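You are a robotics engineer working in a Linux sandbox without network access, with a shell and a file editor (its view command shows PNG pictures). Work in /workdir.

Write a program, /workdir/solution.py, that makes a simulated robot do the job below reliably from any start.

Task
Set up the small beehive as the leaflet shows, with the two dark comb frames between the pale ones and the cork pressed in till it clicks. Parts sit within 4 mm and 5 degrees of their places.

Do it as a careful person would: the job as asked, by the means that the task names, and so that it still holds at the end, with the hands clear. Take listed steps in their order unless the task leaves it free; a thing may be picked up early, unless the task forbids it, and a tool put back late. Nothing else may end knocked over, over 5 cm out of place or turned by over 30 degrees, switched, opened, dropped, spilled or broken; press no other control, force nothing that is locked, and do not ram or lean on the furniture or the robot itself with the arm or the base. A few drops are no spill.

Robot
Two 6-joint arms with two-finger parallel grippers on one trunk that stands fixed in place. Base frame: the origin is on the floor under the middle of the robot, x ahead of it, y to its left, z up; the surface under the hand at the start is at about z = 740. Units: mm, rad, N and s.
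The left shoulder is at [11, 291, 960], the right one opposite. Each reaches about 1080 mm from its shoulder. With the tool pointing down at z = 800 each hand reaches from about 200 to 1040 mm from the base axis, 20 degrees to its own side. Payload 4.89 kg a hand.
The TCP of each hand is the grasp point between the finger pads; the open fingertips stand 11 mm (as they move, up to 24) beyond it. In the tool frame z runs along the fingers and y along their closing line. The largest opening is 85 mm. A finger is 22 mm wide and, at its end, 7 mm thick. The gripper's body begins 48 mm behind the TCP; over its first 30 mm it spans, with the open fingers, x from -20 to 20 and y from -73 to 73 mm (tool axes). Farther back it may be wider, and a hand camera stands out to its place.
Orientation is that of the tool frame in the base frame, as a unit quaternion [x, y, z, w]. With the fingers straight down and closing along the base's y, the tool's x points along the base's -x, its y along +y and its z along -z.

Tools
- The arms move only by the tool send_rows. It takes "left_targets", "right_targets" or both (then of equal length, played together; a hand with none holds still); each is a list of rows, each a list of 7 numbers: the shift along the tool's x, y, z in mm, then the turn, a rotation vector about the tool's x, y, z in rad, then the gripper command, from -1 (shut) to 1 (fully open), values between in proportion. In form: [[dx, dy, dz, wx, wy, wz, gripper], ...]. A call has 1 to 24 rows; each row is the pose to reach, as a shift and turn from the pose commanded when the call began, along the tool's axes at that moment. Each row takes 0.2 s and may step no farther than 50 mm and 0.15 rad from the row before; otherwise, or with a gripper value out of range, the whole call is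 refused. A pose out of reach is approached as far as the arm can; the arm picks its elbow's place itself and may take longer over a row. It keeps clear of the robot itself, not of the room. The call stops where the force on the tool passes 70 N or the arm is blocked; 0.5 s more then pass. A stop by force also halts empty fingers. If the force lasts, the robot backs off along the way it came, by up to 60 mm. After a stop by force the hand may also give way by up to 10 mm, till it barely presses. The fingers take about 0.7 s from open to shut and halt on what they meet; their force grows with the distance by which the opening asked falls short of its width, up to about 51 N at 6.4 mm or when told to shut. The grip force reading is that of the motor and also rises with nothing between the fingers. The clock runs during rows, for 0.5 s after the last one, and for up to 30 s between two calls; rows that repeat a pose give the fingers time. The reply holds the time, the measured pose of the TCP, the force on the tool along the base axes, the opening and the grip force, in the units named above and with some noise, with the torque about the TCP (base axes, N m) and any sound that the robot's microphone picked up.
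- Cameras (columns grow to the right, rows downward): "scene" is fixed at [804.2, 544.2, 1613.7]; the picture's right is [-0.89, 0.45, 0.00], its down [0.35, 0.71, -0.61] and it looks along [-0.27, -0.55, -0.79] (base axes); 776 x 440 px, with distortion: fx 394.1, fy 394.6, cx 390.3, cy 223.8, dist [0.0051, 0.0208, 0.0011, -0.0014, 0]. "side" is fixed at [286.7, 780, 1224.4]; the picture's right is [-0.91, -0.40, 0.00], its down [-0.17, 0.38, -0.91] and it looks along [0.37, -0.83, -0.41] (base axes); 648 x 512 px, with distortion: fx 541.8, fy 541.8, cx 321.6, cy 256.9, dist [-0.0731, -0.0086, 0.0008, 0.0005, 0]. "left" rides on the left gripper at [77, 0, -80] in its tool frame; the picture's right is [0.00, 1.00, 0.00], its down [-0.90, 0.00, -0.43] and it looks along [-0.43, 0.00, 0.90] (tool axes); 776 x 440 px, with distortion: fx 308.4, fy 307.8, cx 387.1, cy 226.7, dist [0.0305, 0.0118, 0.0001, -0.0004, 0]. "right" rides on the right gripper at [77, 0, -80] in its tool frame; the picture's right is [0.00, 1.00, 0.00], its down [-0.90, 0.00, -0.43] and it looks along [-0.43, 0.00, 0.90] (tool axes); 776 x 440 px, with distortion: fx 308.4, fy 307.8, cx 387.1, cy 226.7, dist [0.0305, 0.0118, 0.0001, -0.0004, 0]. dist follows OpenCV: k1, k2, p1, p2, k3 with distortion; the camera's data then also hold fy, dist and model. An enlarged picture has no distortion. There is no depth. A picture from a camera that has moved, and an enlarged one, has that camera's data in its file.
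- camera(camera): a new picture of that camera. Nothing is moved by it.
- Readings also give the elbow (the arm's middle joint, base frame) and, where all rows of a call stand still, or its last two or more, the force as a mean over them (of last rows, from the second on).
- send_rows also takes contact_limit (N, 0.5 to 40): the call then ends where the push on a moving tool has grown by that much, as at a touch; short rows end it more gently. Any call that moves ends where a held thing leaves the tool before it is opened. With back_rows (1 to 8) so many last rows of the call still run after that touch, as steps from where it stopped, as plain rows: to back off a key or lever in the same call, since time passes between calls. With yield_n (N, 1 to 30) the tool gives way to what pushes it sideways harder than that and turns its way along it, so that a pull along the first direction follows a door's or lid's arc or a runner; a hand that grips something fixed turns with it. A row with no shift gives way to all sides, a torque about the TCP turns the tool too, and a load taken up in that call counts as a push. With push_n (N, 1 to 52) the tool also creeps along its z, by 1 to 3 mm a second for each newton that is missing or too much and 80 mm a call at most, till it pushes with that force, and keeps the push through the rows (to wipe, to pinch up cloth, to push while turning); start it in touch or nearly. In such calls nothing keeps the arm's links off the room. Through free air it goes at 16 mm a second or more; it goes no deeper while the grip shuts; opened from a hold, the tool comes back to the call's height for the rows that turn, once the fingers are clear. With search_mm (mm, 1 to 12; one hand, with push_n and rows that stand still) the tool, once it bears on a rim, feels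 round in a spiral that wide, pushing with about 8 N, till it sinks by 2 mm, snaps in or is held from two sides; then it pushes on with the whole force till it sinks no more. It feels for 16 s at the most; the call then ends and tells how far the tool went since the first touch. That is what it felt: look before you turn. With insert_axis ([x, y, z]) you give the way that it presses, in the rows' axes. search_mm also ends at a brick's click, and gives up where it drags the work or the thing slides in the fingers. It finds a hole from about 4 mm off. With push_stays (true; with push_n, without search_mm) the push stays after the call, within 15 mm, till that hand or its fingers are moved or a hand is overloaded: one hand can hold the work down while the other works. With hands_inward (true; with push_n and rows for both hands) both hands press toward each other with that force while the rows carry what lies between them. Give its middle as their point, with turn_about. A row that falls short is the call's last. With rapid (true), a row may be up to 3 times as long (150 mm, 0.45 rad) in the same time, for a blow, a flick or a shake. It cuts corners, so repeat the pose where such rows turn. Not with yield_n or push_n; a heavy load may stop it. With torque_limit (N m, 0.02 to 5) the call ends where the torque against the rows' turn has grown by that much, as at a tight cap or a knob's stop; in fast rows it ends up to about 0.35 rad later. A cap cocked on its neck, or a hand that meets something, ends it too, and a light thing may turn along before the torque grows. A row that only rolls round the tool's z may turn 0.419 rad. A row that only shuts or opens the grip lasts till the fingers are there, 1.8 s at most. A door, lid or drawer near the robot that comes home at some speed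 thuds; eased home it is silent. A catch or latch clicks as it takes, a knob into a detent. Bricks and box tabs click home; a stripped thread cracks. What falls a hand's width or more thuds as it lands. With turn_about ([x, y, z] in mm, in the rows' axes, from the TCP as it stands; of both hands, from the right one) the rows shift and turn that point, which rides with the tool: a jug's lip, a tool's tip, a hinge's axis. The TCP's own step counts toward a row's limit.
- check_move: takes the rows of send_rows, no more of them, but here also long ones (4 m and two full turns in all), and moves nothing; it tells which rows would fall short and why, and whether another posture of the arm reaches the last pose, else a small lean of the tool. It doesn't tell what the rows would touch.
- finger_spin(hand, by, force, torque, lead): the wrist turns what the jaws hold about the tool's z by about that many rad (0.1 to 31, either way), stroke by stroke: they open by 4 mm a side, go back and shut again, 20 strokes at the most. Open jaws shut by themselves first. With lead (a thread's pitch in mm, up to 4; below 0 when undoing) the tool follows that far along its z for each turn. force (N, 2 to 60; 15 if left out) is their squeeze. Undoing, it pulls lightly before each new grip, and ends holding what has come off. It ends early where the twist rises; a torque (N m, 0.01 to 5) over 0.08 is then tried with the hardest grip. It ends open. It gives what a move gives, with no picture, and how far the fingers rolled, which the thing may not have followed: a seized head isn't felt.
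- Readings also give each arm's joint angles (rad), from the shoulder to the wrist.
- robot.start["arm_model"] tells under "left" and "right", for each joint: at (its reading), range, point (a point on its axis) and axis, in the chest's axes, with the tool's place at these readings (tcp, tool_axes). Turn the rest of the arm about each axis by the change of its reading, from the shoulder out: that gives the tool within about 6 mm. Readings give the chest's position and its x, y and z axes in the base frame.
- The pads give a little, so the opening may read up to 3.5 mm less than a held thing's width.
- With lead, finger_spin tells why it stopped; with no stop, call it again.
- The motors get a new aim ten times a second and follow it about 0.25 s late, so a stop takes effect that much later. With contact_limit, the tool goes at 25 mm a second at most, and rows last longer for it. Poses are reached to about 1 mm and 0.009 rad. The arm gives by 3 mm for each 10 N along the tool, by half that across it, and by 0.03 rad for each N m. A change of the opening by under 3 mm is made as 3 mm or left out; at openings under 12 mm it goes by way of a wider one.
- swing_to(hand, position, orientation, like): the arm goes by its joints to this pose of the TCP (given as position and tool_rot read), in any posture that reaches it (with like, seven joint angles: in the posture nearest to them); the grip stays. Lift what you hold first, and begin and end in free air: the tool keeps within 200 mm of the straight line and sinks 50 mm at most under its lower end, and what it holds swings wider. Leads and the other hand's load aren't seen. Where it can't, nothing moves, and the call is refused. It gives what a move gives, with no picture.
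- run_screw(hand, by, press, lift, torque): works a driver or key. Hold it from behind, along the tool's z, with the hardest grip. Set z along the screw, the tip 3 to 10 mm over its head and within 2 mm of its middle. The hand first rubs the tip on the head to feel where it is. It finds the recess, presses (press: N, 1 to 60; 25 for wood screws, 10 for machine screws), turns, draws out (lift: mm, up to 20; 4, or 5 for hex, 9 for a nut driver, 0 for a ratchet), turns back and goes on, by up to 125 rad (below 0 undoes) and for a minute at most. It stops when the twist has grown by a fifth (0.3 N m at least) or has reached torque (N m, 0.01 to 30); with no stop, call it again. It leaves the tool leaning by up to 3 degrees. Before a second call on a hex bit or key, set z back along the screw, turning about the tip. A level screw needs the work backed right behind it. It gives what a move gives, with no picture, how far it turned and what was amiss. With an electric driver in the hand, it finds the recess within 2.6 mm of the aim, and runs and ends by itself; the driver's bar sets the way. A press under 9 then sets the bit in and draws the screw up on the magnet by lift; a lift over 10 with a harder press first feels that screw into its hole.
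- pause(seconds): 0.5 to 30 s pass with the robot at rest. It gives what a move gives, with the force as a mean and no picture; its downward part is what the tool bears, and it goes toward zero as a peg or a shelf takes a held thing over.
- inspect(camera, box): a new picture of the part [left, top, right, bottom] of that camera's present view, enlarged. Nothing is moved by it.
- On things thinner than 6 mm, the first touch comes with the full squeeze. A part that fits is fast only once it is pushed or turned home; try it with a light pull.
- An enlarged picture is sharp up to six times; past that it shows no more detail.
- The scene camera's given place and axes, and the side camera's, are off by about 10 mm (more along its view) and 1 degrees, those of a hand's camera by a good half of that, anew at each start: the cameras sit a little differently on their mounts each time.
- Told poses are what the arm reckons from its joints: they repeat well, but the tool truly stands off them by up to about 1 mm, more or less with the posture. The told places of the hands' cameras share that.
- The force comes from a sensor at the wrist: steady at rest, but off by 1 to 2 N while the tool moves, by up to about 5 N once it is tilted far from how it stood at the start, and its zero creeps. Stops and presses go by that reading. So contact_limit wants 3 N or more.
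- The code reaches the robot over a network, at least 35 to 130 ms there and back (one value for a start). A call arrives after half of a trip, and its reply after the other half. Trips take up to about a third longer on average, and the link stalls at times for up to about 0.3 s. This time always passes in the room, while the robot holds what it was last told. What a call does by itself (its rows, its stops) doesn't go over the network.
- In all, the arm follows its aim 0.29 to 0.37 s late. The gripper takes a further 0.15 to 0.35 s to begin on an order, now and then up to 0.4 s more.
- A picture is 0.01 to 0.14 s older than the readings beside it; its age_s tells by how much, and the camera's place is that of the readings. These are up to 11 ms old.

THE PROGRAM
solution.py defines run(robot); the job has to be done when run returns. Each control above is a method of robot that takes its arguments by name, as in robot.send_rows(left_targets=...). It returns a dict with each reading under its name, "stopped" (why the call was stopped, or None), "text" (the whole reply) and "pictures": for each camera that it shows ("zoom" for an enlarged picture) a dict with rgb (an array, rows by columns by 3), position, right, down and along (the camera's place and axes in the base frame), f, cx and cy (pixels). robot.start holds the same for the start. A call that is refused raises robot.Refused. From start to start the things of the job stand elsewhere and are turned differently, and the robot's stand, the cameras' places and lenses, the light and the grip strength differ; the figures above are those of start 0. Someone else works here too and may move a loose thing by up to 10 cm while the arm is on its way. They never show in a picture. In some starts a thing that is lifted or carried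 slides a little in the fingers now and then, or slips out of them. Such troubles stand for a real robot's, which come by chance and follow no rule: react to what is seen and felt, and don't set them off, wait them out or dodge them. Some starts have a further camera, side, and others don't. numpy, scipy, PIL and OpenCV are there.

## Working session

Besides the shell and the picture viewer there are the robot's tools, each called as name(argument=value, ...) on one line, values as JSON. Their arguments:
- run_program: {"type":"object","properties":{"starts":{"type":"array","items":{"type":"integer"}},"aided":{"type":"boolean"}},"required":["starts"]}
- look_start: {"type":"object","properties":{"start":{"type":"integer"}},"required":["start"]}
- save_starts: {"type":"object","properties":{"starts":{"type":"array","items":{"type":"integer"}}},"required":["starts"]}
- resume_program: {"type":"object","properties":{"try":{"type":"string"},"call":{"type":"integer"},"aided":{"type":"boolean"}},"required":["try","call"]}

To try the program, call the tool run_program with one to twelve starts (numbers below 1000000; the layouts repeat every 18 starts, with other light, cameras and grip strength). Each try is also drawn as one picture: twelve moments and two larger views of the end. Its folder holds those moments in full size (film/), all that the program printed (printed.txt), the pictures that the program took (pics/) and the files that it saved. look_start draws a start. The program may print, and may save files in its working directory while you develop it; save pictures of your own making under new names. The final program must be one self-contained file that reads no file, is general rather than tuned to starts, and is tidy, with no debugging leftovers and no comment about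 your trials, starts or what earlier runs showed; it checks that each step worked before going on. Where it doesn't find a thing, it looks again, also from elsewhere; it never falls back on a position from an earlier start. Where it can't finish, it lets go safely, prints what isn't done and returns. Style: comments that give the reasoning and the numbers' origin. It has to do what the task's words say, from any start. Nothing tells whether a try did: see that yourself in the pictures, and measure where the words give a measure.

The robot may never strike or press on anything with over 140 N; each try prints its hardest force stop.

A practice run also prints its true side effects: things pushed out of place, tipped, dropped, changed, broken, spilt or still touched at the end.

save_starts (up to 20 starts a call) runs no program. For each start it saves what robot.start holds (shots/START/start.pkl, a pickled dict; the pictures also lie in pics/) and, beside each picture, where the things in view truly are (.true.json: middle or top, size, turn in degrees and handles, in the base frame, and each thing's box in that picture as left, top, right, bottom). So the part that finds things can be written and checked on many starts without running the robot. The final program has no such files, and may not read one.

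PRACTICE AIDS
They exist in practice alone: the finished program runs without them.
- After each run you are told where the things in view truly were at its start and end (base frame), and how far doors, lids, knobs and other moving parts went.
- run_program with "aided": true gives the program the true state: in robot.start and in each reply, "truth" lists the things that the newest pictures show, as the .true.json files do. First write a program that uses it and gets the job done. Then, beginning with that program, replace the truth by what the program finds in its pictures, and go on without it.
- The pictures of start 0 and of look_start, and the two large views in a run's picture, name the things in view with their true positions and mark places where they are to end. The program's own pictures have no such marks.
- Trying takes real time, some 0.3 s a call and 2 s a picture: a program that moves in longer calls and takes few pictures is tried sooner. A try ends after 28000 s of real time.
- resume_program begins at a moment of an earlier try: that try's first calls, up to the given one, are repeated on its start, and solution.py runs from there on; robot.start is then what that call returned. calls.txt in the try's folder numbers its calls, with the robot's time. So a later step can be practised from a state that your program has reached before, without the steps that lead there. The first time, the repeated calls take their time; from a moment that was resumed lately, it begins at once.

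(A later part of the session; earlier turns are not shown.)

```bash
cd /workdir && cat src/20_models.py src/30_vision.py
```

```text
# ---------------------------------------------------------------------------
# The things. Sizes were measured by triangulation in hand camera pictures. Each thing's
# origin is under its middle, z up. Pieces are listed from the bottom up, as they are drawn.
# ---------------------------------------------------------------------------

TABLE_Z = 740.0

# Hive box: x runs toward the feeder bay, the entrance is on the -y side.
RIM_Z, LEDGE_Z, NOTCH_Z, FLOOR_Z = 124.0, 116.0, 100.0, 12.0
NOTCH_X = (-79.0, -43.0, -7.0, 29.0)
BAY_X, GUIDES_X, WALL_Y, GUIDES_TOP_Z = 74.0, -43.0, -79.0, 70.0


def box_model():
    pieces = [block(105, 73, (0, FLOOR_Z)), block((-83, -3), (-105, WALL_Y), (0, FLOOR_Z), 'white')]
    for xs in ((-71, -59), (-27, -15)):
        pieces.append(block(xs, (-87.5, -84), (FLOOR_Z, GUIDES_TOP_Z), 'white'))
    for xs in ((-71, -63.5), (-22.5, -15)):
        pieces.append(block(xs, (-84, WALL_Y), (FLOOR_Z, GUIDES_TOP_Z), 'white', False))
    for side in (-1, 1):
        pieces.append(block(111, sorted((73 * side, 79 * side)), (0, RIM_Z), 'blue'))
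        pieces.append(block(sorted((105 * side, 111 * side)), 73, (0, RIM_Z), 'blue'))
        pieces.append(block(sorted((97 * side, 105 * side)), 73, (0, LEDGE_Z)))
        pieces.append(block(97, sorted((65 * side, 73 * side)), (0, NOTCH_Z)))
        teeth = np.r_[-97, np.add.outer(NOTCH_X, (-12, 12)).ravel(), 97].reshape(-1, 2)
        pieces += [block(xs, sorted((65 * side, 73 * side)), (NOTCH_Z, LEDGE_Z)) for xs in teeth]
    opening = block(105, 73, (RIM_Z - 0.1, RIM_Z), 'other', False)
    return Model(pieces, 6, [opening])


def frame_model(colour, comb=None):
    """A 22 x 144 x 12 top bar along y, with 80 mm of frame hanging under it. While it hangs,
    only the bar is in sight; the rest is traced if the comb's colour is given."""
    pieces = [block(9.5, 58, (0, 80), colour if comb else 'other', bool(comb)),
              block(11, 72, (80, 92), colour)]
    return Model(pieces, 3, [block(9.6, 52, (6, 80), comb, False)] if comb else [], least=16)


def feeder_model():
    """An open 44 x 127 x 100 trough with a 12 mm bar across it. Its 3 mm walls are rounded
    above and below, draw in by 1.4 mm toward the foot, and meet in corners of 4 mm radius."""
    arc = [(np.cos(a), np.sin(a)) for a in np.linspace(0, np.pi / 2, 5)]
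    section = [(-4.5, 0)] + [(2.5 * c - 3.9, 2.5 - 2.5 * s) for c, s in arc]
    section += [(side * (1.1 + c / 2) - 1.6, 99.5 + s / 2) for c, s in arc for side in (-1, 1)]
    pieces = [block(19, 60, (0, 3), 'green', False), block(19, 6, (60, 99), 'green')]
    for side in (-1, 1):
        walls = [[(side * (22 + out), y, z) for out, z in section for y in (-59.5, 59.5)],
                 [(x, side * (63.5 + out), z) for out, z in section for x in (-18, 18)]]
        walls += [[(side * (18 + out + 4 * c), end * (59.5 + out + 4 * s), z) for c, s in arc
                   for out, z in ((-1.4, 1), (0, 99))] for end in (-1, 1)]
        for corners in walls:
            wall = Solid(corners, 'green')
            # Only its long, rounded edges are real; the others are where it joins the next.
            wall.edges = [(a, b, n1, n2) for a, b, n1, n2 in wall.edges
                          if norm(b - a) > 30 and n1 @ n2 > 0.85]
            pieces.append(wall)
    return Model(pieces, 3)


def gate_model():
    """A 40 x 4 x 88 plate, its back at y = 0, with a knob at the top and two air slits."""
    plate = Solid([(side * x, y, z) for side in (-1, 1) for y in (-4, 0)
                   for x, z in ((17, 0), (20, 3), (20, 88))], 'yellow')
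    slits = [block(12, (-4, 0), (z - 2, z + 2), 'other', False) for z in (10, 17)]
    return Model([rounded((-11, 11), (-22.3, -2), (68.5, 88), 2, 'yellow'), plate], 2, slits)


def roof_model():
    slopes = [Solid([(x, side * y, z - depth) for x in (-125, 125) for depth in (0, 3)
                     for y, z in ((0, 71), (97, 25.5))], 'red') for side in (-1, 1)]
    skirt = Solid([(x, y, z) for x in (-119, 119)
                   for y, z in ((-87, 0), (87, 0), (-87, 26), (87, 26), (0, 67))], 'white')
    return Model([skirt, *slopes, block(80, 9, (67, 92), 'white')], 5, least=14)


def leaflet_model():
    """The card leans back from its lower edge, which is its x axis. Only its foot is searched
    for, as its top is seen against the white wall or not at all."""
    foot, rest = (Solid([(x, 190 * t + dy, 265 * t) for x in (-210, 210) for dy in (0, 2)
                         for t in span], colour, colour == 'white')
                  for span, colour in (((0, 0.15), 'white'), ((0.15, 1), 'any')))
    card = Model([rest, foot], 8)
    card.middle = foot.corners.mean(0)
    return card


BOX = box_model()
PALE_FRAME, DARK_FRAME = frame_model('wood'), frame_model('brown')
FALLEN = {PALE_FRAME: frame_model('wood', 'yellow'), DARK_FRAME: frame_model('brown', 'comb')}
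FEEDER, GATE, ROOF = feeder_model(), gate_model(), roof_model()
BOARD = Model([block(104, 72, (0, 8), 'wood'), drum(22, (8, 24), 'white')], 4,
              [drum(13.4, (23.9, 24), 'other', False)])
CORK = Model([lathed([(12.5, 0), (13, 2), (13, 12.5)], 'wood'),
              lathed([(17, 12.5), (17, 24), (15.3, 26)], 'wood')], 2)
STAND = Model([block(25, 40, (0, 35), 'wood')], 4, [block(2.5, 21, (34.9, 35), 'other', False)])
# The rack's x runs across the frames; they hang 12 mm above the table.
RACK = Model([block(116, 82, (0, 6))] + [block(98, sorted((side * y, side * 79)), (0, z))
                                         for side in (-1, 1) for y, z in ((65, 92), (73, 102))], 10)
RACK_HANG_Z, RACK_PITCH = 12.0, 50.0
LEAFLET = leaflet_model()


def fingertips(opening):
    """How far the fingertips stand beyond the TCP: 11 mm when open and 24 when shut, as
    the fingers swing on 57.5 mm links that stand 37 mm out when open."""
    return 11 + np.sqrt(57.5 ** 2 - (37 - (85 - opening) / 2) ** 2) - 44


@lru_cache(maxsize=None)
def hand_model(opening):
    """The gripper in its tool frame, at an opening in whole mm, without the camera."""
    half, tip = opening / 2, fingertips(opening)
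    palm = Solid([(x, side * y, z) for x in (-21, 21) for side in (-1, 1)
                  for y, z in ((22, -48), (42, -85), (42, -100))])
    pieces = [palm, drum(39, (-200, -98)), block((-58, -36), 18, (-127, -82))]
    for side in (-1, 1):
        finger = [(half, tip), (half + 7, tip), (half + 12, tip - 9), (half + 12.5, tip - 38),
                  (half, tip - 38)]
        knuckle = [(half + 2, tip - 36), (half + 13, tip - 36), (half + 30, tip - 44),
                   (half + 33, tip - 53), (half + 3, tip - 50)]
        links = [(half + 4, tip - 48), (half + 33, tip - 53), (64 + opening / 9, -72), (55, -84), (8, -80)]
        for outline, width in ((finger, 11), (knuckle, 14), (links, 20)):
            pieces.append(Solid([(x, side * y, z) for x in (-width, width) for y, z in outline]))
    return Model(pieces, 10)


CAMERA_BODY = block((36, 105), 20, (-129, -74))


@lru_cache(maxsize=None)
def whole_hand(opening):
    """The gripper with its camera, for reckoning clearances."""
    return Model(hand_model(opening).solids + [CAMERA_BODY], 10)


@lru_cache(maxsize=None)
def hand_points(opening):
    return surface_points(whole_hand(opening).solids)


def surface_points(solids, spacing=12):
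    points = np.vstack([np.linspace(a, b, int(norm(b - a) / spacing) + 2)
                        for solid in solids for a, b, _, _ in solid.edges])
    return points[np.unique((points / 4).round(), axis=0, return_index=True)[1]]


# ---------------------------------------------------------------------------
# Vision: colours give the rough place of a thing, its edges the exact one.
# ---------------------------------------------------------------------------

# Ranges of log(R/G), log(B/G) and log(brightness), each less that of the green table top,
# which takes out a camera's colour cast and gain. The second green is the feeder where it
# mirrors wood, the second yellow the gate in a glare.
COLOURS = {
    'blue': [((-0.45, 0.07), (0.22, 0.70), (-1.0, 2.0))],
    'red': [((0.80, 3.00), (-0.20, 0.70), (-1.0, 2.0))],
    'green': [((-2.00, -0.24), (-1.20, -0.05), (-1.3, 2.0)),
              ((-0.24, 0.05), (-0.60, -0.22), (-0.6, 0.6))],
    'yellow': [((0.08, 0.54), (-3.00, -0.50), (-0.6, 2.0)),
               ((0.08, 0.32), (-0.50, -0.16), (0.5, 2.0))],
    'wood': [((0.18, 0.52), (-0.45, 0.10), (-0.25, 2.0))],
    'brown': [((0.50, 0.88), (-0.42, 0.06), (-0.7, 0.65))],
    'comb': [((0.50, 1.00), (-1.30, -0.42), (-0.9, 0.65))],
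    'white': [((0.03, 0.28), (0.11, 0.34), (0.25, 2.0))],
    'table': [((-0.09, 0.09), (-0.09, 0.09), (-0.6, 0.6))],
}


def log_colours(rgb):
    logs = np.log(cv2.GaussianBlur(rgb.astype(np.float32), (0, 0), 0.9) + 4)
    return np.dstack([logs[..., 0] - logs[..., 1], logs[..., 2] - logs[..., 1], logs.max(2)])


def table_colour(rgb):
    """The table's colour in a wide view: the median of all that is dull green."""
    logs = log_colours(rgb)
    green = cv2.inRange(logs, (-0.5, -0.55, np.log(40)), (-0.03, -0.05, 6)) > 0
    return np.median(logs[green], axis=0) if green.any() else np.array([-0.15, -0.24, 4.6])


class View:
    """An undistorted picture. `mount` corrects the told place of its camera; `near` lists
    the grippers that block its sight, as (model, pose)."""

    def __init__(self, picture, mount, table, near=()):
        self.told = shift(*picture['position'])
        axes = np.array([picture['right'], picture['down'], picture['along']]).T
        self.told[:3, :3] = Rotation.from_matrix(axes).as_matrix()
        self.pose = self.told @ mount
        self.f, self.centre = picture['f'], np.array([picture['cx'], picture['cy']])
        self.near = list(near)
        rgb = picture['rgb']
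        self.size = np.array(rgb.shape[1::-1])
        smooth = cv2.GaussianBlur(rgb.astype(np.float32) / 255, (0, 0), 0.8)
        self.lab = cv2.cvtColor(smooth, cv2.COLOR_RGB2Lab)
        logs = log_colours(rgb) - table.astype(np.float32)
        self.masks = {colour: np.any([cv2.inRange(logs, *zip(*spans)) for spans in ranges], axis=0)
                      for colour, ranges in COLOURS.items()}

    @property
    def eye(self):
        return self.pose[:3, 3]

    def mask(self, colour):
        return self.masks[colour].astype(np.float32)

    def project(self, points, pose=None):
        pose = self.pose if pose is None else pose
        local = (points - pose[:3, 3]) @ pose[:3, :3]
        return local[..., :2] / np.maximum(local[..., 2:], 5) * self.f + self.centre

    def onto_level(self, pixels, z):
        """The points at height z that these pixels show."""
        rays = np.c_[(pixels - self.centre) / self.f, np.ones(len(pixels))] @ self.pose[:3, :3].T
        return self.eye + rays * ((z - self.eye[2]) / np.minimum(rays[:, 2], -0.05))[:, None]

    def shows(self, model, pose, others):
        """(the model's edge points that are in the picture and not hidden, which of them lie on
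        its outline, how many points its whole outline has)."""
        index, outline = model.visible(place(inv(pose), self.eye))
        points = place(pose, model.points[index])
        pixels = self.project(points)
        keep = ((pixels > 5) & (pixels < self.size - 6)).all(1)
        for other, at in [*self.near, *others]:
            back = inv(at)
            keep[keep] = ~other.hides(place(back, points[keep]), place(back, self.eye))
        return index[keep], outline[keep], int(outline.sum())

    def open_sight(self):
        """1 where no gripper is in the way."""
        free = np.ones(self.size[::-1], np.uint8)
        for model, pose in self.near:
            for solid in model.solids:
                corners = place(pose, solid.corners)
                if ((corners - self.eye) @ self.pose[:3, 2]).min() > 5:
                    paint(free, self.project(corners), 0)
        return cv2.erode(free, np.ones((7, 7), np.uint8)).astype(np.float32)


def paint(image, pixels, value):
    outline = cv2.convexHull((pixels.clip(-2e4, 2e4) * 16).astype(np.int32))
    cv2.fillConvexPoly(image, outline, value, shift=4)


def sample(image, pixels):
    pixels = pixels.astype(np.float32)
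    return cv2.remap(image, pixels[..., 0], pixels[..., 1], cv2.INTER_LINEAR,
                     borderMode=cv2.BORDER_REPLICATE)


class Edges:
    """The picture's edges that lie within `reach` pixels of a model's, as drawn at `pose`.

    A rough search takes only outlines that have the right colour inside and another outside.
    """

    def __init__(self, view, model, pose, reach, others=(), rough=False):
        self.view = view
        index, outline, self.whole = view.shows(model, pose, others)
        if rough:
            index, outline = index[outline], outline[outline]
        points = place(pose, model.points[index])
        pixels = view.project(points)
        self.expected = int(outline.sum())
        if not len(index):
            self.points, self.outline, self.colours = points, outline, model.colours[index]
            self.pixels = self.normals = pixels
            return

        along = view.project(points + model.tangents[index] @ pose[:3, :3].T * 0.1) - pixels
        along /= norm(along, axis=1, keepdims=True) + 1e-12
        across = along[:, ::-1] * [-1, 1]
        outward = (model.n1 + model.n2)[index] @ pose[:3, :3].T
        outward = view.project(points + outward * 0.1) - pixels
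        across *= np.where((across * outward).sum(1) < 0, -1, 1)[:, None]

        steps = np.arange(-reach - 1, reach + 1.01, 0.5)
        lines = pixels[:, None] + steps[:, None] * across[:, None]
        profile = np.mean([sample(view.lab, lines + k * along[:, None]) for k in (-2, 0, 2)], 0)
        contrast = norm(profile[:, 2:] - profile[:, :-2], axis=2)
        steps, lines = steps[2:-2], lines[:, 2:-2]
        before, peak, after = contrast[:, :-2], contrast[:, 1:-1], contrast[:, 2:]
        inside, outside = np.zeros_like(peak), np.zeros_like(peak)
        for colour in set(model.colours[index]):
            own = model.colours[index] == colour
            mask, step = view.mask(colour), across[own][:, None]
            inside[own] = np.maximum(sample(mask, lines[own] - 1.5 * step),
                                     sample(mask, lines[own] - 3.5 * step))
            outside[own] = sample(mask, lines[own] + 3.5 * step)
        # 1.5 Lab units per pixel is well above the cameras' grain after the smoothing.
        merit = np.sqrt(peak) * ((peak > before) & (peak >= after) & (peak > 1.5) & (inside > 0.4))
        merit *= np.exp(-(steps / reach) ** 2) * (1 - outside if rough else 1)
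        rows, best = np.arange(len(index)), merit.argmax(1)
        a, b, c = before[rows, best], peak[rows, best], after[rows, best]
        offset = steps[best] + 0.25 * (a - c) / np.minimum(a - 2 * b + c, -1e-6)
        found = merit[rows, best] > 0.3
        self.points, self.outline = model.points[index][found], outline[found]
        self.colours, self.normals = model.colours[index][found], across[found]
        self.pixels = pixels[found] + offset[found, None] * self.normals

    def misfit(self, pose, camera=None):
        drawn = self.view.project(place(pose, self.points), camera)
        return ((drawn - self.pixels) * self.normals).sum(1)


def solve(misfit, start, sigma, scale):
    """Robust Gauss-Newton for pixel misfits, with a prior of `sigma` about zero.

    Neighbouring edge points err alike, so all of them count as 40 at most, of 0.3 px each.
    """
    x = np.array(start, float)
    for _ in range(4):
        r = misfit(x)
        if not len(r):
            break
        slope = np.array([misfit(x + step) - r for step in np.diag(sigma) * 1e-4]).T * 1e4
        weight = min(1, 40 / len(r)) / 0.3 ** 2 / (1 + (r / scale) ** 2)
        normal = slope.T @ (slope * weight[:, None]) + np.eye(len(x))
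        x -= sigma * np.linalg.solve(normal, slope.T @ (weight * r) + x / sigma)
    return x


def motion(x):
    return shift(*x[:3]) @ turn(*x[3:])


def about_middle(model, pose, change):
    """`pose`, changed along the base's axes about the thing's middle."""
    middle = place(pose, model.middle)
    return shift(*middle) @ change @ shift(*-middle) @ pose


# How freely a fit may move a thing (mm and rad). One that stands on the table keeps its
# height but for the arm's own error of about 1 mm.
STANDING = np.array([50, 50, 0.5, 0.002, 0.002, 0.5])
NEARBY = np.array([1.5, 1.5, 1.5, 0.02, 0.02, 0.02])
FREE = np.array([30, 30, 30, 0.3, 0.3, 0.3])


class Fit:
    """A model fitted to pictures, starting from a guess that is good to `reach` pixels.

    `sigma` holds along the axes of `about`; by default the base's, at the thing's middle.
    `support` is the number of outline points found, `missed` that of the others in sight;
    `quality` is the found ones' share of both, and `cover` their share of the whole outline.
    """

    def __init__(self, views, model, guess, sigma, about=None, others=(), reach=10):
        about = shift(*place(guess, model.middle)) if about is None else about
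        local, x = inv(about) @ guess, np.zeros(6)
        stages = [(r, True) for r in (24, 16, 10, 6) if r <= reach] + [(4, False), (2.5, False)]
        for radius, rough in stages:
            self.pose = about @ motion(x) @ local
            found = [Edges(view, model, self.pose, radius, others, rough) for view in views]
            x = solve(lambda x: np.concatenate([e.misfit(about @ motion(x) @ local) for e in found]),
                      x, sigma, radius / 4)
        self.pose = about @ motion(x) @ local
        self.edges = found
        self.support = sum(int((abs(e.misfit(self.pose))[e.outline] < 1.2).sum()) for e in found)
        self.missed = sum(e.expected for e in found) - self.support
        self.quality = self.support / max(1, self.support + self.missed)
        self.cover = self.support / max(1, sum(e.whole for e in found))


def colour_match(view, masks, model, pose, scale):
    """Slide the model, drawn in its colours at `pose`, over the reduced colour masks.

    Returns how much more of each colour lies inside its patch than in a band round it (1 at
    best), and the pose at that place.
    """
    pieces = [s for s in model.solids + model.decals if s.colour]
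    drawn = [view.project(place(pose, s.corners)) * scale for s in pieces]
    extent = np.vstack([pixels for piece, pixels in zip(pieces, drawn) if piece.colour != 'any'])
    low = np.floor(extent.min(0)).astype(int) - 4
    size = np.ceil(extent.max(0)).astype(int) + 5 - low
    if size.max() > 250:
        return -1, pose
    labels = np.zeros(size[::-1], np.uint8)
    names = ['other', 'any', *masks]
    for piece, pixels in zip(pieces, drawn):
        paint(labels, pixels - low, names.index(piece.colour))
    slack = int(size.max() * 0.3) + 2
    corner = low - slack
    total, weights = 0, 0
    for colour, mask in masks.items():
        patch = (labels == names.index(colour)).astype(np.float32)
        band = (cv2.dilate(patch, np.ones((7, 7), np.uint8)) - patch) * (labels != 1)
        if patch.any() and band.any():
            window = cv2.warpAffine(mask, np.float32([[1, 0, -corner[0]], [0, 1, -corner[1]]]),
                                    tuple(int(n) for n in size + 2 * slack))
            weight = patch.sum() ** 0.25
            template = patch / patch.sum() - band / band.sum()
            total = total + weight * cv2.matchTemplate(window, template, cv2.TM_CCORR)
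            weights += weight
    if not weights:
        return -1, pose
    _, score, _, at = cv2.minMaxLoc(total / weights)
    middle = place(pose, model.middle)
    moved = view.onto_level(view.project(middle)[None] + (np.array(at) - slack) / scale, middle[2])
    return score, shift(*(moved[0] - middle)) @ pose


def colour_search(view, model, attitudes, within, count=4):
    """Rough poses of the model in a picture, best first, as (score, pose).

    `attitudes` are its possible poses about the origin, `within` tells which places are allowed.
    """
    free = view.open_sight()
    colours = sorted({s.colour for s in model.solids + model.decals} & set(COLOURS))
    main = max(set(model.colours), key=list(model.colours).count)
    pixels = np.argwhere((view.mask(main) * free)[::2, ::2])[:, ::-1] * 2.0
    level = np.mean([place(a, model.middle)[2] for a in attitudes])
    points = view.onto_level(pixels, level)
    points = points[within(points)]
    if not len(points):
        return []
    # One seed for each cell, of the thing's own size, that shows enough of its main colour.
    _, cell, number = np.unique((points[:, :2] / (model.radius * 0.9)).round(), axis=0,
                                return_inverse=True, return_counts=True)
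    matches, reduced = [], {}
    for k in np.argsort(-number)[:150]:
        seed = points[cell.ravel() == k].mean(0)
        radius = model.radius * view.f / max(50, (seed - view.eye) @ view.pose[:3, 2])
        if 4 * number[k] < 0.05 * radius ** 2:
            continue
        scale = min(1, 2 ** (np.round(2 * np.log2(28 / radius)) / 2))
        if scale not in reduced:
            reduced[scale] = {c: cv2.resize(view.mask(c) * free, None, fx=scale, fy=scale,
                                            interpolation=cv2.INTER_AREA) for c in colours}
        for attitude in attitudes:
            offset = seed - place(attitude, model.middle)
            pose = shift(*offset[:2]) @ attitude
            matches.append((*colour_match(view, reduced[scale], model, pose, scale), scale))
    matches.sort(key=lambda m: -m[0])
    # The perspective changes with the place, so the best are drawn again where they landed.
    matches = [colour_match(view, reduced[scale], model, pose, scale)
               for _, pose, scale in matches[:12 * count]]
    best = []
    for score, pose in sorted(matches, key=lambda m: -m[0]):
        repeats = any(gap(pose, p)[0] < 15 and gap(pose, p)[1] < 12 * DEG for _, p in best)
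        if score > 0.2 and not repeats and within(place(pose, model.middle)[None])[0]:
            best.append((score, pose))
    return best[:count]


def spins(rest=np.eye(4), through=360, step=12):
    """A resting pose, turned about the vertical in steps, on the table."""
    return [shift(z=TABLE_Z) @ turn(z=a * DEG) @ rest for a in range(0, through, step)]


def table_top(views):
    """The part of the table that the pictures show, within the arms' reach, as a flat solid."""
    greens = [cv2.erode(view.mask('table'), np.ones((7, 7), np.uint8)) for view in views]
    points = np.vstack([view.onto_level(np.argwhere(green[::4, ::4])[:, ::-1] * 4.0, TABLE_Z)
                        for view, green in zip(views, greens)])
    points = points[(points[:, 0] > 200) & (points[:, 0] < 1150) & (abs(points[:, 1]) < 800)]
    if len(points) < 100:
        return block((200, 1150), 800, 2000)
    outline = cv2.convexHull(points[:, :2].astype(np.float32))[:, 0]
    return Solid([(x, y, z) for x, y in outline for z in (0, 2000)])
```

```bash
cd /workdir && cat src/35_hunt.py src/40_motion.py
```

```text
# ---------------------------------------------------------------------------
# Finding a thing that has fallen, and may lie any way up on anything. Two clues lead to it:
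# patches of its colours, and edges in space, that the known things don't account for.
# ---------------------------------------------------------------------------

# What a piece with no colour of its own may look like: bare wood, a comb, the leaflet's print.
LOOKS = {None: ('wood', 'brown', 'comb'), 'other': ('wood', 'brown', 'comb', 'yellow'),
         'any': COLOURS}
# Nothing lies higher than a frame that stands on the box.
HEIGHTS = TABLE_Z + np.arange(-2.0, 230)
# An outline hardly tells which way round a thing lies, so good poses are also tried with these.
TWISTS = np.array([turn(*twist) for group in 'OI' for twist in Rotation.create_group(group).as_rotvec()])


def nearness(points, known):
    """The distance to the table and the known things, up to 10 mm; below 0 within them."""
    least = np.minimum(points[..., 2] - TABLE_Z, 10)
    for model, pose in known:
        local = place(inv(pose), points)
        near = norm(local - model.middle, axis=-1) < model.radius + 10
        least[near] = np.minimum(least[near], model.distance(local[near]))
    return least


class Evidence:
    """What a picture tells of a thing with these colours. `merit` counts, for every other pixel,
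    its colours where the known things don't account for them, and other colours against it."""

    def __init__(self, view, colours, known, table):
        def mask(names):
            return np.any([view.masks[name][::2, ::2] for name in names], axis=0)

        pixels = np.dstack(np.meshgrid(*[np.arange(0, n, 2.0) for n in view.size]))
        ground = view.onto_level(pixels.reshape(-1, 2), TABLE_Z).reshape(*pixels.shape[:2], 3)
        depth = (ground - view.eye) @ view.pose[:3, 2]
        rays = (ground - view.eye) / depth[..., None]
        explained = mask(['table']) | (table.distance(ground) > 0)
        for thing, pose in known:
            eye = place(inv(pose), view.eye)
            for solid in thing.solids:
                corners, hit = place(pose, solid.corners), np.zeros(depth.shape, np.uint8)
                if ((corners - view.eye) @ view.pose[:3, 2]).min() > 5:
                    paint(hit, view.project(corners) / 2, 1)
                hit = hit > 0
                facing = solid.planes[solid.planes @ np.r_[eye, 1] > 0]
                rate = np.minimum(rays[hit] @ pose[:3, :3] @ facing[:, :3].T, -1e-3)
                entry = (-(facing @ np.r_[eye, 1]) / rate).max(1, initial=0)
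                nearer = entry < depth[hit]
                hit[hit] = nearer
                depth[hit] = entry[nearer]
                explained[hit] = mask(LOOKS.get(solid.colour, [solid.colour]))[hit]
        own, free = np.array([mask([colour]) for colour in colours]), view.open_sight()
        merit = np.where(own.any(0), (1 - 0.9 * explained) * (own - 0.1), -0.2 - 0.6 * explained)
        self.view, self.depth = view, np.pad(depth, 1)
        self.merit = np.pad(merit * free[::2, ::2], ((0, 0), (1, 1), (1, 1)))

        # An edge has a contrast of 4 Lab units per pixel somewhere; most wood grain has less.
        dx, dy = (cv2.Sobel(view.lab, cv2.CV_32F, *order) / 8 for order in ((1, 0), (0, 1)))
        edges = cv2.Canny(np.int16(dx * 100), np.int16(dy * 100), 150, 400, L2gradient=True) * free
        beside = cv2.dilate(np.uint8(own.any(0)), np.ones((3, 3), np.uint8))
        edges = edges * cv2.resize(beside, tuple(view.size)) > 0
        self.off_edge = cv2.distanceTransform(np.uint8(~edges), cv2.DIST_L2, 3)
        # Where the depth jumps by some 6 mm, an edge is that of a known thing.
        steps = cv2.resize(abs(cv2.Laplacian(depth, -1)), tuple(view.size))
        self.strange = np.argwhere(edges & (steps < 6))[::2, ::-1]
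        cos, sin = (cv2.GaussianBlur(v.sum(2), (0, 0), 1.5) for v in (dx * dx - dy * dy, 2 * dx * dy))
        self.across = np.arctan2(sin, cos) / 2

    def edge_planes(self, points):
        """The normals of the planes through the eye and the edges on which points are seen."""
        pixels = self.view.project(points).clip(0, self.view.size - 1)
        angle = self.across[tuple(pixels.round().astype(int).T[::-1])]
        across = np.c_[np.cos(angle), np.sin(angle)]
        normals = np.c_[across, (across * (self.view.centre - pixels)).sum(1) / self.view.f]
        return normals @ self.view.pose[:3, :3].T / norm(normals, axis=1, keepdims=True)

    def at(self, poses, points, colours):
        """(merit, depth) of a model's points at many poses; a hidden point has no merit."""
        view, (rows, columns) = self.view, self.depth.shape
        x, y, z = ((inv(view.pose) @ poses)[:, :3] @ np.c_[points, np.ones(len(points))].T).swapaxes(0, 1)
        z = np.maximum(z, 20)
        row = ((y / z * view.f + view.centre[1]) / 2 + 1.5).clip(0, rows - 1).astype(int)
        column = ((x / z * view.f + view.centre[0]) / 2 + 1.5).clip(0, columns - 1).astype(int)
        return self.merit[colours, row, column] * (z < self.depth[row, column] + 8), z

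    def weigh(self, poses, points, areas, colours):
        """The merit within a convex skin's outline (as mm^2 at 300 mm), for each of many poses."""
        merit, z = self.at(poses, points, colours)
        eyes = np.einsum('pij,pi->pj', poses[:, :3, :3], self.view.eye - poses[:, :3, 3])
        return 300 ** 2 * (merit * (eyes @ areas.T - (points * areas).sum(1)).clip(0) / (z * z * z)).sum(1)


def loose_edges(evidence, known, table):
    """Points in the open that lie on an edge in three pictures, and the edges' directions."""
    found = [np.zeros((0, 6))]
    for own in evidence:
        eye, ground = own.view.eye, own.view.onto_level(own.strange, TABLE_Z)
        points = eye + (ground - eye)[:, None] * ((HEIGHTS - eye[2]) / (TABLE_Z - eye[2]))[:, None]
        if not len(points):
            continue
        off = np.array([sample(e.off_edge, e.view.project(points)) for e in evidence]).clip(0, 1.2)
        ray, step = np.nonzero((off < 1.2).sum(0) >= 3)
        points, off = points[ray, step], off[:, ray, step]
        normals = np.array([e.edge_planes(points) for e in evidence])
        # The planes have to meet in one line, to some 4 degrees, and at a telling angle.
        spread, axes = np.linalg.eigh(np.einsum('vk,vki,vkj->kij', off < 1.2, normals, normals))
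        sound = (spread[:, 0] < 0.006) & (spread[:, 1] > 0.03) & (table.distance(points) < 0)
        sound &= ~np.isin(ray, ray[sound][nearness(points[sound], known) < 2.5])
        sound &= own.at(np.eye(4)[None], points, 0)[0][0] != 0
        order = np.flatnonzero(sound)[np.argsort((off ** 2).sum(0)[sound] + spread[sound, 0] / 0.003)]
        found.append(np.c_[points, axes[..., 0]][order[np.unique(ray[order], return_index=True)[1]]])
    points, directions = np.hsplit(np.vstack(found), 2)
    # A true edge goes on to either side.
    tree = KDTree(points)
    long = sum(tree.query(points + far * directions)[0] < 2 for far in (-8, -4, 4, 8)) >= 2
    return points[long], directions[long]


def skin(model, rng, count=300):
    """Points spread evenly over a model's faces, about its middle, with the areas that they
    stand for (as outward vectors) and their colours."""
    hulls = [ConvexHull(solid.corners) for solid in model.solids]
    corners = np.vstack([hull.points[hull.simplices] for hull in hulls])
    area = norm(np.cross(corners[:, 1] - corners[:, 0], corners[:, 2] - corners[:, 0]), axis=1) / 2
    face = np.searchsorted(area.cumsum() / area.sum(), (np.arange(count) + 0.5) / count)
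    points = np.einsum('ki,kij->kj', rng.dirichlet((1, 1, 1), count), corners[face])
    normals = np.vstack([hull.equations[:, :3] for hull in hulls])[face]
    bare = model.distance(points + normals / 2) > 0
    pieces = [piece for piece in model.solids + model.decals if piece.colour in COLOURS]
    nearest = np.argmin([piece.distance(points[bare]) for piece in pieces], axis=0)
    return (points[bare] - model.middle, normals[bare] * area.sum() / count,
            [pieces[k].colour for k in nearest])


def distinct(poses, apart):
    """The poses without those that repeat an earlier one to so many mm and degrees."""
    kept = []
    for pose in poses:
        if all(max(np.divide(gap(pose, other), (1, DEG))) > apart for other in kept):
            kept.append(pose)
    return kept


class Hunt:
    """The search for a thing in several pictures. Its poses are those of the thing's middle."""

    def __init__(self, views, model, known, table):
        self.model, self.known, self.table, self.rng = model, known, table, np.random.default_rng(0)
        self.points, self.areas, colours = skin(model, self.rng)
        names, self.colours = np.unique(colours, return_inverse=True)
        self.evidence = [Evidence(view, names, known, table) for view in views]
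        self.loose, self.directions = loose_edges(self.evidence, known, table)
        self.probes = self.rng.permutation(surface_points(model.solids))[:90] - model.middle
        # How far it is to the model's nearest edge, on a 2 mm grid about its middle.
        self.cells = np.int32((model.high - model.middle) / 2) + 10
        grid = 2.0 * np.moveaxis(np.mgrid[[slice(-n, n + 1) for n in self.cells]], 0, -1)
        self.off_edge = KDTree(model.points - model.middle).query(grid, distance_upper_bound=18)[0]

    def weigh(self, poses, blur):
        """How well poses cover the colours and the loose edges (each point of them counts like
        20 mm^2 of colour), and keep out of the known things."""
        area = sum(e.weigh(poses, self.points, self.areas, self.colours) for e in self.evidence)
        every = len(self.loose) // 250 + 1
        local = (self.loose[::every] - poses[:, None, :3, 3]) @ poses[:, :3, :3]
        cell = (local / 2 + self.cells + 0.5).clip(0, 2 * self.cells).astype(int)
        edges = np.exp(-(self.off_edge[tuple(np.moveaxis(cell, 2, 0))] / blur) ** 2).sum(1) * every
        probes = self.probes @ poses[:, :3, :3].swapaxes(1, 2) + poses[:, None, :3, 3]
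        inside = (-nearness(probes, self.known) - blur / 3).clip(0, 3).sum(1)
        return (area + 20 * edges) / (1 + inside / 15)

    def strew(self, count):
        """Random poses: where the colours show in two pictures, and along the loose edges."""
        grid = np.mgrid[200:1150:9, -800:800:9, HEIGHTS[5]:HEIGHTS[-1]:12].reshape(3, -1).T
        grid, main = grid[self.table.distance(grid) < 0], np.bincount(self.colours).argmax()
        votes = np.array([e.at(np.eye(4)[None], grid, main)[0][0] for e in self.evidence])
        odds = votes.sum(0).clip(0) ** 2 * ((votes > 0).sum(0) > 1) + 1e-12
        turns = Rotation.from_quat(self.rng.normal(size=(count, 4))).as_matrix()
        middles = self.rng.choice(grid, count, p=odds / odds.sum())
        if len(self.loose):
            some = count * 3 // 4
            i, k = (self.rng.integers(len(of), size=some) for of in (self.loose, self.model.points))
            # A half turn about their bisector lays the model's edge along the loose one.
            bisector = np.einsum('pij,pj->pi', turns[:some], self.model.tangents[k]) + self.directions[i]
            bisector *= np.pi / norm(bisector, axis=1, keepdims=True)
            turns[:some] = Rotation.from_rotvec(bisector).as_matrix() @ turns[:some]
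            middles[:some] = self.loose[i] - np.einsum('pij,pj->pi', turns[:some],
                                                       self.model.points[k] - self.model.middle)
        poses = np.tile(np.eye(4), (count, 1, 1))
        poses[:, :3, :3], poses[:, :3, 3] = turns, middles
        return poses

    def climb(self, poses, keep, blur, strides):
        """Let the best poses take random steps, and keep each step that does better."""
        scores = np.concatenate([self.weigh(part, blur) for part in np.array_split(poses, 20)])
        best = np.argsort(-scores)[:keep]
        poses, scores = poses[best], scores[best]
        for stride in strides:
            # Turns about a point of the thing's edges keep that part of it in place.
            pivots = self.model.points[self.rng.integers(len(self.model.points), size=keep)]
            pivots, steps = pivots - self.model.middle, np.tile(np.eye(4), (keep, 1, 1))
            turns, shifts = self.rng.normal(size=(2, keep, 3)) * stride * (self.rng.random((2, keep, 3)) < 0.4)
            steps[:, :3, :3] = Rotation.from_rotvec(turns).as_matrix()
            steps[:, :3, 3] = pivots - np.einsum('pij,pj->pi', steps[:, :3, :3], pivots)
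            steps[:, :3, 3] += shifts * self.model.radius / 2
            tries = poses @ steps
            new = self.weigh(tries, blur)
            poses[new > scores], scores = tries[new > scores], np.maximum(new, scores)
        return poses[np.argsort(-scores)]

    def guesses(self):
        poses = self.climb(self.strew(20000), 500, 6, np.geomspace(0.6, 0.2, 30))
        poses = self.climb(poses, 150, 4, np.geomspace(0.3, 0.08, 40))
        poses = np.vstack([pose @ TWISTS for pose in distinct(poses, 12)[:8]])
        poses = self.climb(poses, 120, 4, np.geomspace(0.2, 0.08, 30))
        return self.likely(self.climb(poses, 60, 2.5, np.geomspace(0.1, 0.02, 40)))[:16]

    def likely(self, poses):
        """Those that do half as well as the best at least, as poses of the thing's origin."""
        scores = self.weigh(poses, 4)
        poses = distinct(poses[scores >= scores.max() - abs(scores.max()) / 2], 6)
        return [pose @ shift(*-self.model.middle) for pose in poses]


def fit_anyhow(views, model, known, table, guesses=()):
    """The best fit of a thing that may lie any way up, and how far it is from touching the table
    or a known thing, which it has to do without reaching into either."""
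    hunt, surface = Hunt(views, model, known, table), surface_points(model.solids, 5)

    def fit(guess):
        telling = sorted(views, key=lambda view: -len(view.shows(model, guess, known)[0])
                         / norm(view.eye - guess[:3, 3]))
        found = Fit(telling[:3], model, guess, FREE, None, known, 6)
        misfit = np.concatenate([edges.misfit(found.pose)[edges.outline] for edges in found.edges])
        amiss = abs(nearness(place(found.pose, surface), known).min())
        clues = max(1, hunt.weigh((found.pose @ shift(*model.middle))[None], 2.5)[0])
        rating = np.exp(-(misfit / 0.8) ** 2).sum() * found.quality * np.sqrt(clues)
        return rating / (1 + (amiss / 3) ** 4), found, amiss

    def best():
        return max(fits, key=lambda rated: rated[0])[1:]

    fits = [fit(guess) for guess in [*guesses, *hunt.guesses()]]
    fits += [fit(guess) for guess in hunt.likely(best()[0].pose @ shift(*model.middle) @ TWISTS)]
    # A fit easily settles on an edge next to the right one, so the best is shaken and tried again.
    for shake in hunt.rng.normal(size=(12, 6)) * np.repeat([3, 5 / model.radius], 3):
        fits.append(fit(about_middle(model, best()[0].pose, motion(shake))))
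    return best()


# ---------------------------------------------------------------------------
# The arms.
# ---------------------------------------------------------------------------

DOWN = turn(y=np.pi)
MIRROR = np.diag([1.0, -1.0, 1.0, 1.0])
# From robot.start['arm_model'], for the left arm; the right one is its mirror image.
SHOULDER = np.array([60.0, 420.0, 0.0])
UPPER_ARM, FOREARM, WRIST_ASIDE, WRIST_LINK, WRIST_TO_TCP = 425.0, 392.0, 134.0, 100.0, 242.0
ROLL_RANGE, WRIST_RADIUS = 3.054, 62.0
# check_move tells that the arm meets the trunk when its elbow folds farther than this.
ELBOW_RANGE = 2.77
FULLY_OPEN = 85.0


class Setback(Exception):
    """A step went otherwise than planned; it is begun again from a fresh look."""


def upright(x, y, z, yaw):
    """The pose of a tool that points down; at yaw 0 its camera looks away from the robot."""
    return shift(x, y, z) @ turn(z=yaw) @ DOWN


def lean_and_yaw(pose):
    """A tool's orientation as a yaw about the vertical, followed by a lean (rotation vector)."""
    axis = np.cross(-UP, pose[:3, 2])
    lean = axis / (norm(axis) + 1e-12) * np.arctan2(norm(axis), -pose[2, 2])
    return lean, heading(turn(*-lean) @ pose @ DOWN)


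def nearest_angle(angle, to):
    return to + (angle - to + np.pi) % (2 * np.pi) - np.pi


class Posture:
    """The elbow-up posture that reaches a pose.

    `spare` is the least angle left to a joint's end or a singularity (below 0: out of reach),
    `yaw` the tool's yaw as the wrist has to wind to it, `wrist` the centres of its housings.
    """

    def __init__(self, arm, pose):
        flip = MIRROR if arm.sign < 0 else np.eye(4)
        tool = flip @ inv(arm.chest) @ pose @ flip
        x, z = tool[:3, 0], tool[:3, 2]
        centre = tool[:3, 3] - WRIST_TO_TCP * z - SHOULDER
        pan = np.arctan2(centre[1], centre[0]) + np.arcsin(min(1, WRIST_ASIDE / norm(centre[:2])))
        normal = np.array([-np.sin(pan), np.cos(pan), 0])
        link = np.cross(z, normal)
        off_singular = np.arcsin(min(1, norm(link)))
        link /= norm(link)
        joints = np.array([centre, centre - WRIST_LINK * link,
                           centre - WRIST_LINK * link + WRIST_ASIDE * normal])
        bend = (norm(joints[2]) ** 2 - UPPER_ARM ** 2 - FOREARM ** 2) / (2 * UPPER_ARM * FOREARM)
        elbow = np.arccos(bend) if abs(bend) < 1 else 1 - abs(bend)
        self.roll = np.arctan2(np.cross(link, x) @ z, -link @ x)
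        self.spare = min(elbow - 0.1, ELBOW_RANGE - elbow, off_singular - 0.2,
                         ROLL_RANGE - abs(self.roll))
        self.yaw = nearest_angle(lean_and_yaw(pose)[1], arm.sign * (self.roll + pan))
        self.wrist = place(arm.chest @ flip, joints + SHOULDER)


class Line:
    """A straight move of the TCP. A wound one turns the way round that the wrist can follow."""

    def __init__(self, arm, start, end, wound=False):
        (lean0, yaw0), (lean1, yaw1) = lean_and_yaw(start), lean_and_yaw(end)
        if wound:
            yaw0, yaw1 = Posture(arm, start).yaw, Posture(arm, end).yaw
        else:
            yaw1 = nearest_angle(yaw1, yaw0)
        self.start = np.r_[start[:3, 3], lean0, yaw0]
        self.change = np.r_[end[:3, 3], lean1, yaw1] - self.start
        # A row may go 50 mm and 0.15 rad.
        angle = norm(self.change[3:6]) + abs(self.change[6])
        self.rows = max(norm(self.change[:3]) / 46, angle / 0.135)

    def at(self, share):
        v = self.start + share * self.change
        return shift(*v[:3]) @ turn(*v[3:6]) @ turn(z=v[6]) @ DOWN


class Arm:
    """One arm with its gripper and camera, and its latest readings."""

    def __init__(self, robot, side):
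        self.robot, self.side, self.sign = robot, side, 1 if side == 'left' else -1
        self.chest = shift(*robot.start['chest position'])
        self.chest[:3, :3] = np.array(robot.start['chest axes']).T
        self.read(robot.start)
        self.aim, self.opening = self.pose, FULLY_OPEN
        self.partner, self.mount = None, np.eye(4)
        self.table, self.view, self.camera, self.heard = None, None, None, ''
        self.held, self.grasp, self.held_width, self.used = None, None, None, None

    def read(self, reply):
        self.pose = shift(*reply[self.side + '_position'])
        self.pose[:3, :3] = Rotation.from_quat(reply[self.side + '_tool_rot']).as_matrix()
        self.width = reply[self.side + '_gripper_width']
        self.force = np.array(reply[self.side + '_ft_force'])
        self.torque = np.array(reply[self.side + '_ft_torque'])

    def send(self, poses, **options):
        """One call. Its rows count from the commanded pose, which isn't told. The joints
        move in steps of 0.1 degrees, so a measured pose lies up to 0.7 mm off the commanded
        one, and `aim` follows the measurements only by a third each time."""
        back, grip = inv(self.aim), 2 * self.opening / FULLY_OPEN - 1
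        rows = [[float(v) for v in (*(back @ p)[:3, 3], *rotvec(back @ p), grip)] for p in poses]
        try:
            reply = self.robot.send_rows(**{self.side + '_targets': rows}, **options)
        except self.robot.Refused as refusal:
            self.aim = self.pose
            raise Setback(f'a move was refused: {refusal}') from None
        for arm in (self, self.partner):
            arm.read(reply)
        self.heard += str(reply.get('heard', ''))
        off = inv(poses[-1]) @ self.pose
        if reply['stopped'] or 'push_n' in options or norm(off[:3, 3]) > 3:
            self.aim = self.pose
        else:
            self.aim = poses[-1] @ motion(np.r_[off[:3, 3], rotvec(off)] / 3)
        if self.held:
            self.held.pose = self.pose @ self.grasp
        # The fingers go on pressing, so they close up as soon as their part is gone.
        for arm in (self, self.partner):
            if arm.held and arm.width < arm.held_width - min(5, arm.held_width / 2):
                lost, arm.held = arm.held, None
                lost.astray = True
                raise Setback(f'the {lost.name} slipped out of the fingers')
        return reply

    def move(self, end, wound=False):
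        """A straight move through free air, eased in and out so that a held part isn't jerked."""
        line = Line(self, self.aim, end, wound)
        calls = int(line.rows // 20) + 1
        for call in range(calls):
            steps = np.r_[0.4, np.ones(max(0, int(np.ceil(line.rows / calls - 1.1)))), 0.5, 0.2, 0]
            reply = self.send([line.at((call + s) / calls) for s in steps.cumsum() / steps.sum()])
            if reply['stopped']:
                raise Setback(f'the {self.side} arm was stopped: {reply["stopped"]}')
        if gap(self.pose, end)[0] > 8:
            raise Setback(f'the {self.side} arm fell short')

    def feel(self, end, careful=np.inf, limit=5):
        """Move on until something is touched; tells whether that happened.

        A stop takes effect 0.3 s late, so the first and last `careful` mm go in rows of 1.5 mm,
        which keeps the overshoot to about 7 N.
        """
        line = Line(self, self.aim, end)
        length, marks = max(norm(line.change[:3]), 0.1), [0]
        while marks[-1] < length:
            free = marks[-1] >= careful and length - marks[-1] > careful + 4
            marks.append(min(length, marks[-1] + (5 if free else 1.5)))
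        for first in range(1, len(marks), 24):
            poses = [line.at(mark / length) for mark in marks[first:first + 24]]
            if self.send(poses, contact_limit=limit)['stopped']:
                return True
        return False

    def grip(self, opening):
        """Set the fingers and wait for them; they take up to 0.75 s to begin."""
        self.opening = float(np.clip(opening, 0, FULLY_OPEN))
        self.send([self.aim] * 4)

    def take(self, thing, width):
        self.grip(0)
        # The pads give by up to 3.5 mm.
        if not -4.5 < self.width - width < 1.5:
            raise Setback(f'the grip on the {thing.name} is {self.width:.0f} mm wide')
        self.held, self.grasp, self.held_width = thing, inv(self.pose) @ thing.pose, self.width

    def release(self):
        """Open by 2 mm a side; there is no room for more between the frames."""
        self.held = None
        self.grip(self.width + 4)

    def back_off(self, distance):
        self.move(self.pose @ shift(z=-distance))

    def look(self):
        """A fresh picture; `inspect` gives it without distortion."""
        rows, columns = self.robot.start['pictures'][self.side]['rgb'].shape[:2]
        reply = self.robot.inspect(camera=self.side, box=[0, 0, columns, rows])
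        picture = reply['pictures']['zoom']
        if self.table is None:
            self.table = table_colour(picture['rgb'])
        # What lies within 1 mm of a pad is lost in its shadow.
        hands = [(hand_model(max(0, round(a.width) - 2)), a.pose) for a in (self, self.partner)]
        self.view = View(picture, self.mount, self.table, hands)
        self.camera = inv(self.pose) @ self.view.told
        return self.view

    def foresee(self, pose, opening):
        """The camera's field of view as it would be at a pose; the picture in it is stale."""
        view = copy(self.view)
        view.pose, view.near = pose @ self.camera @ self.mount, [(hand_model(round(opening)), pose)]
        return view
```

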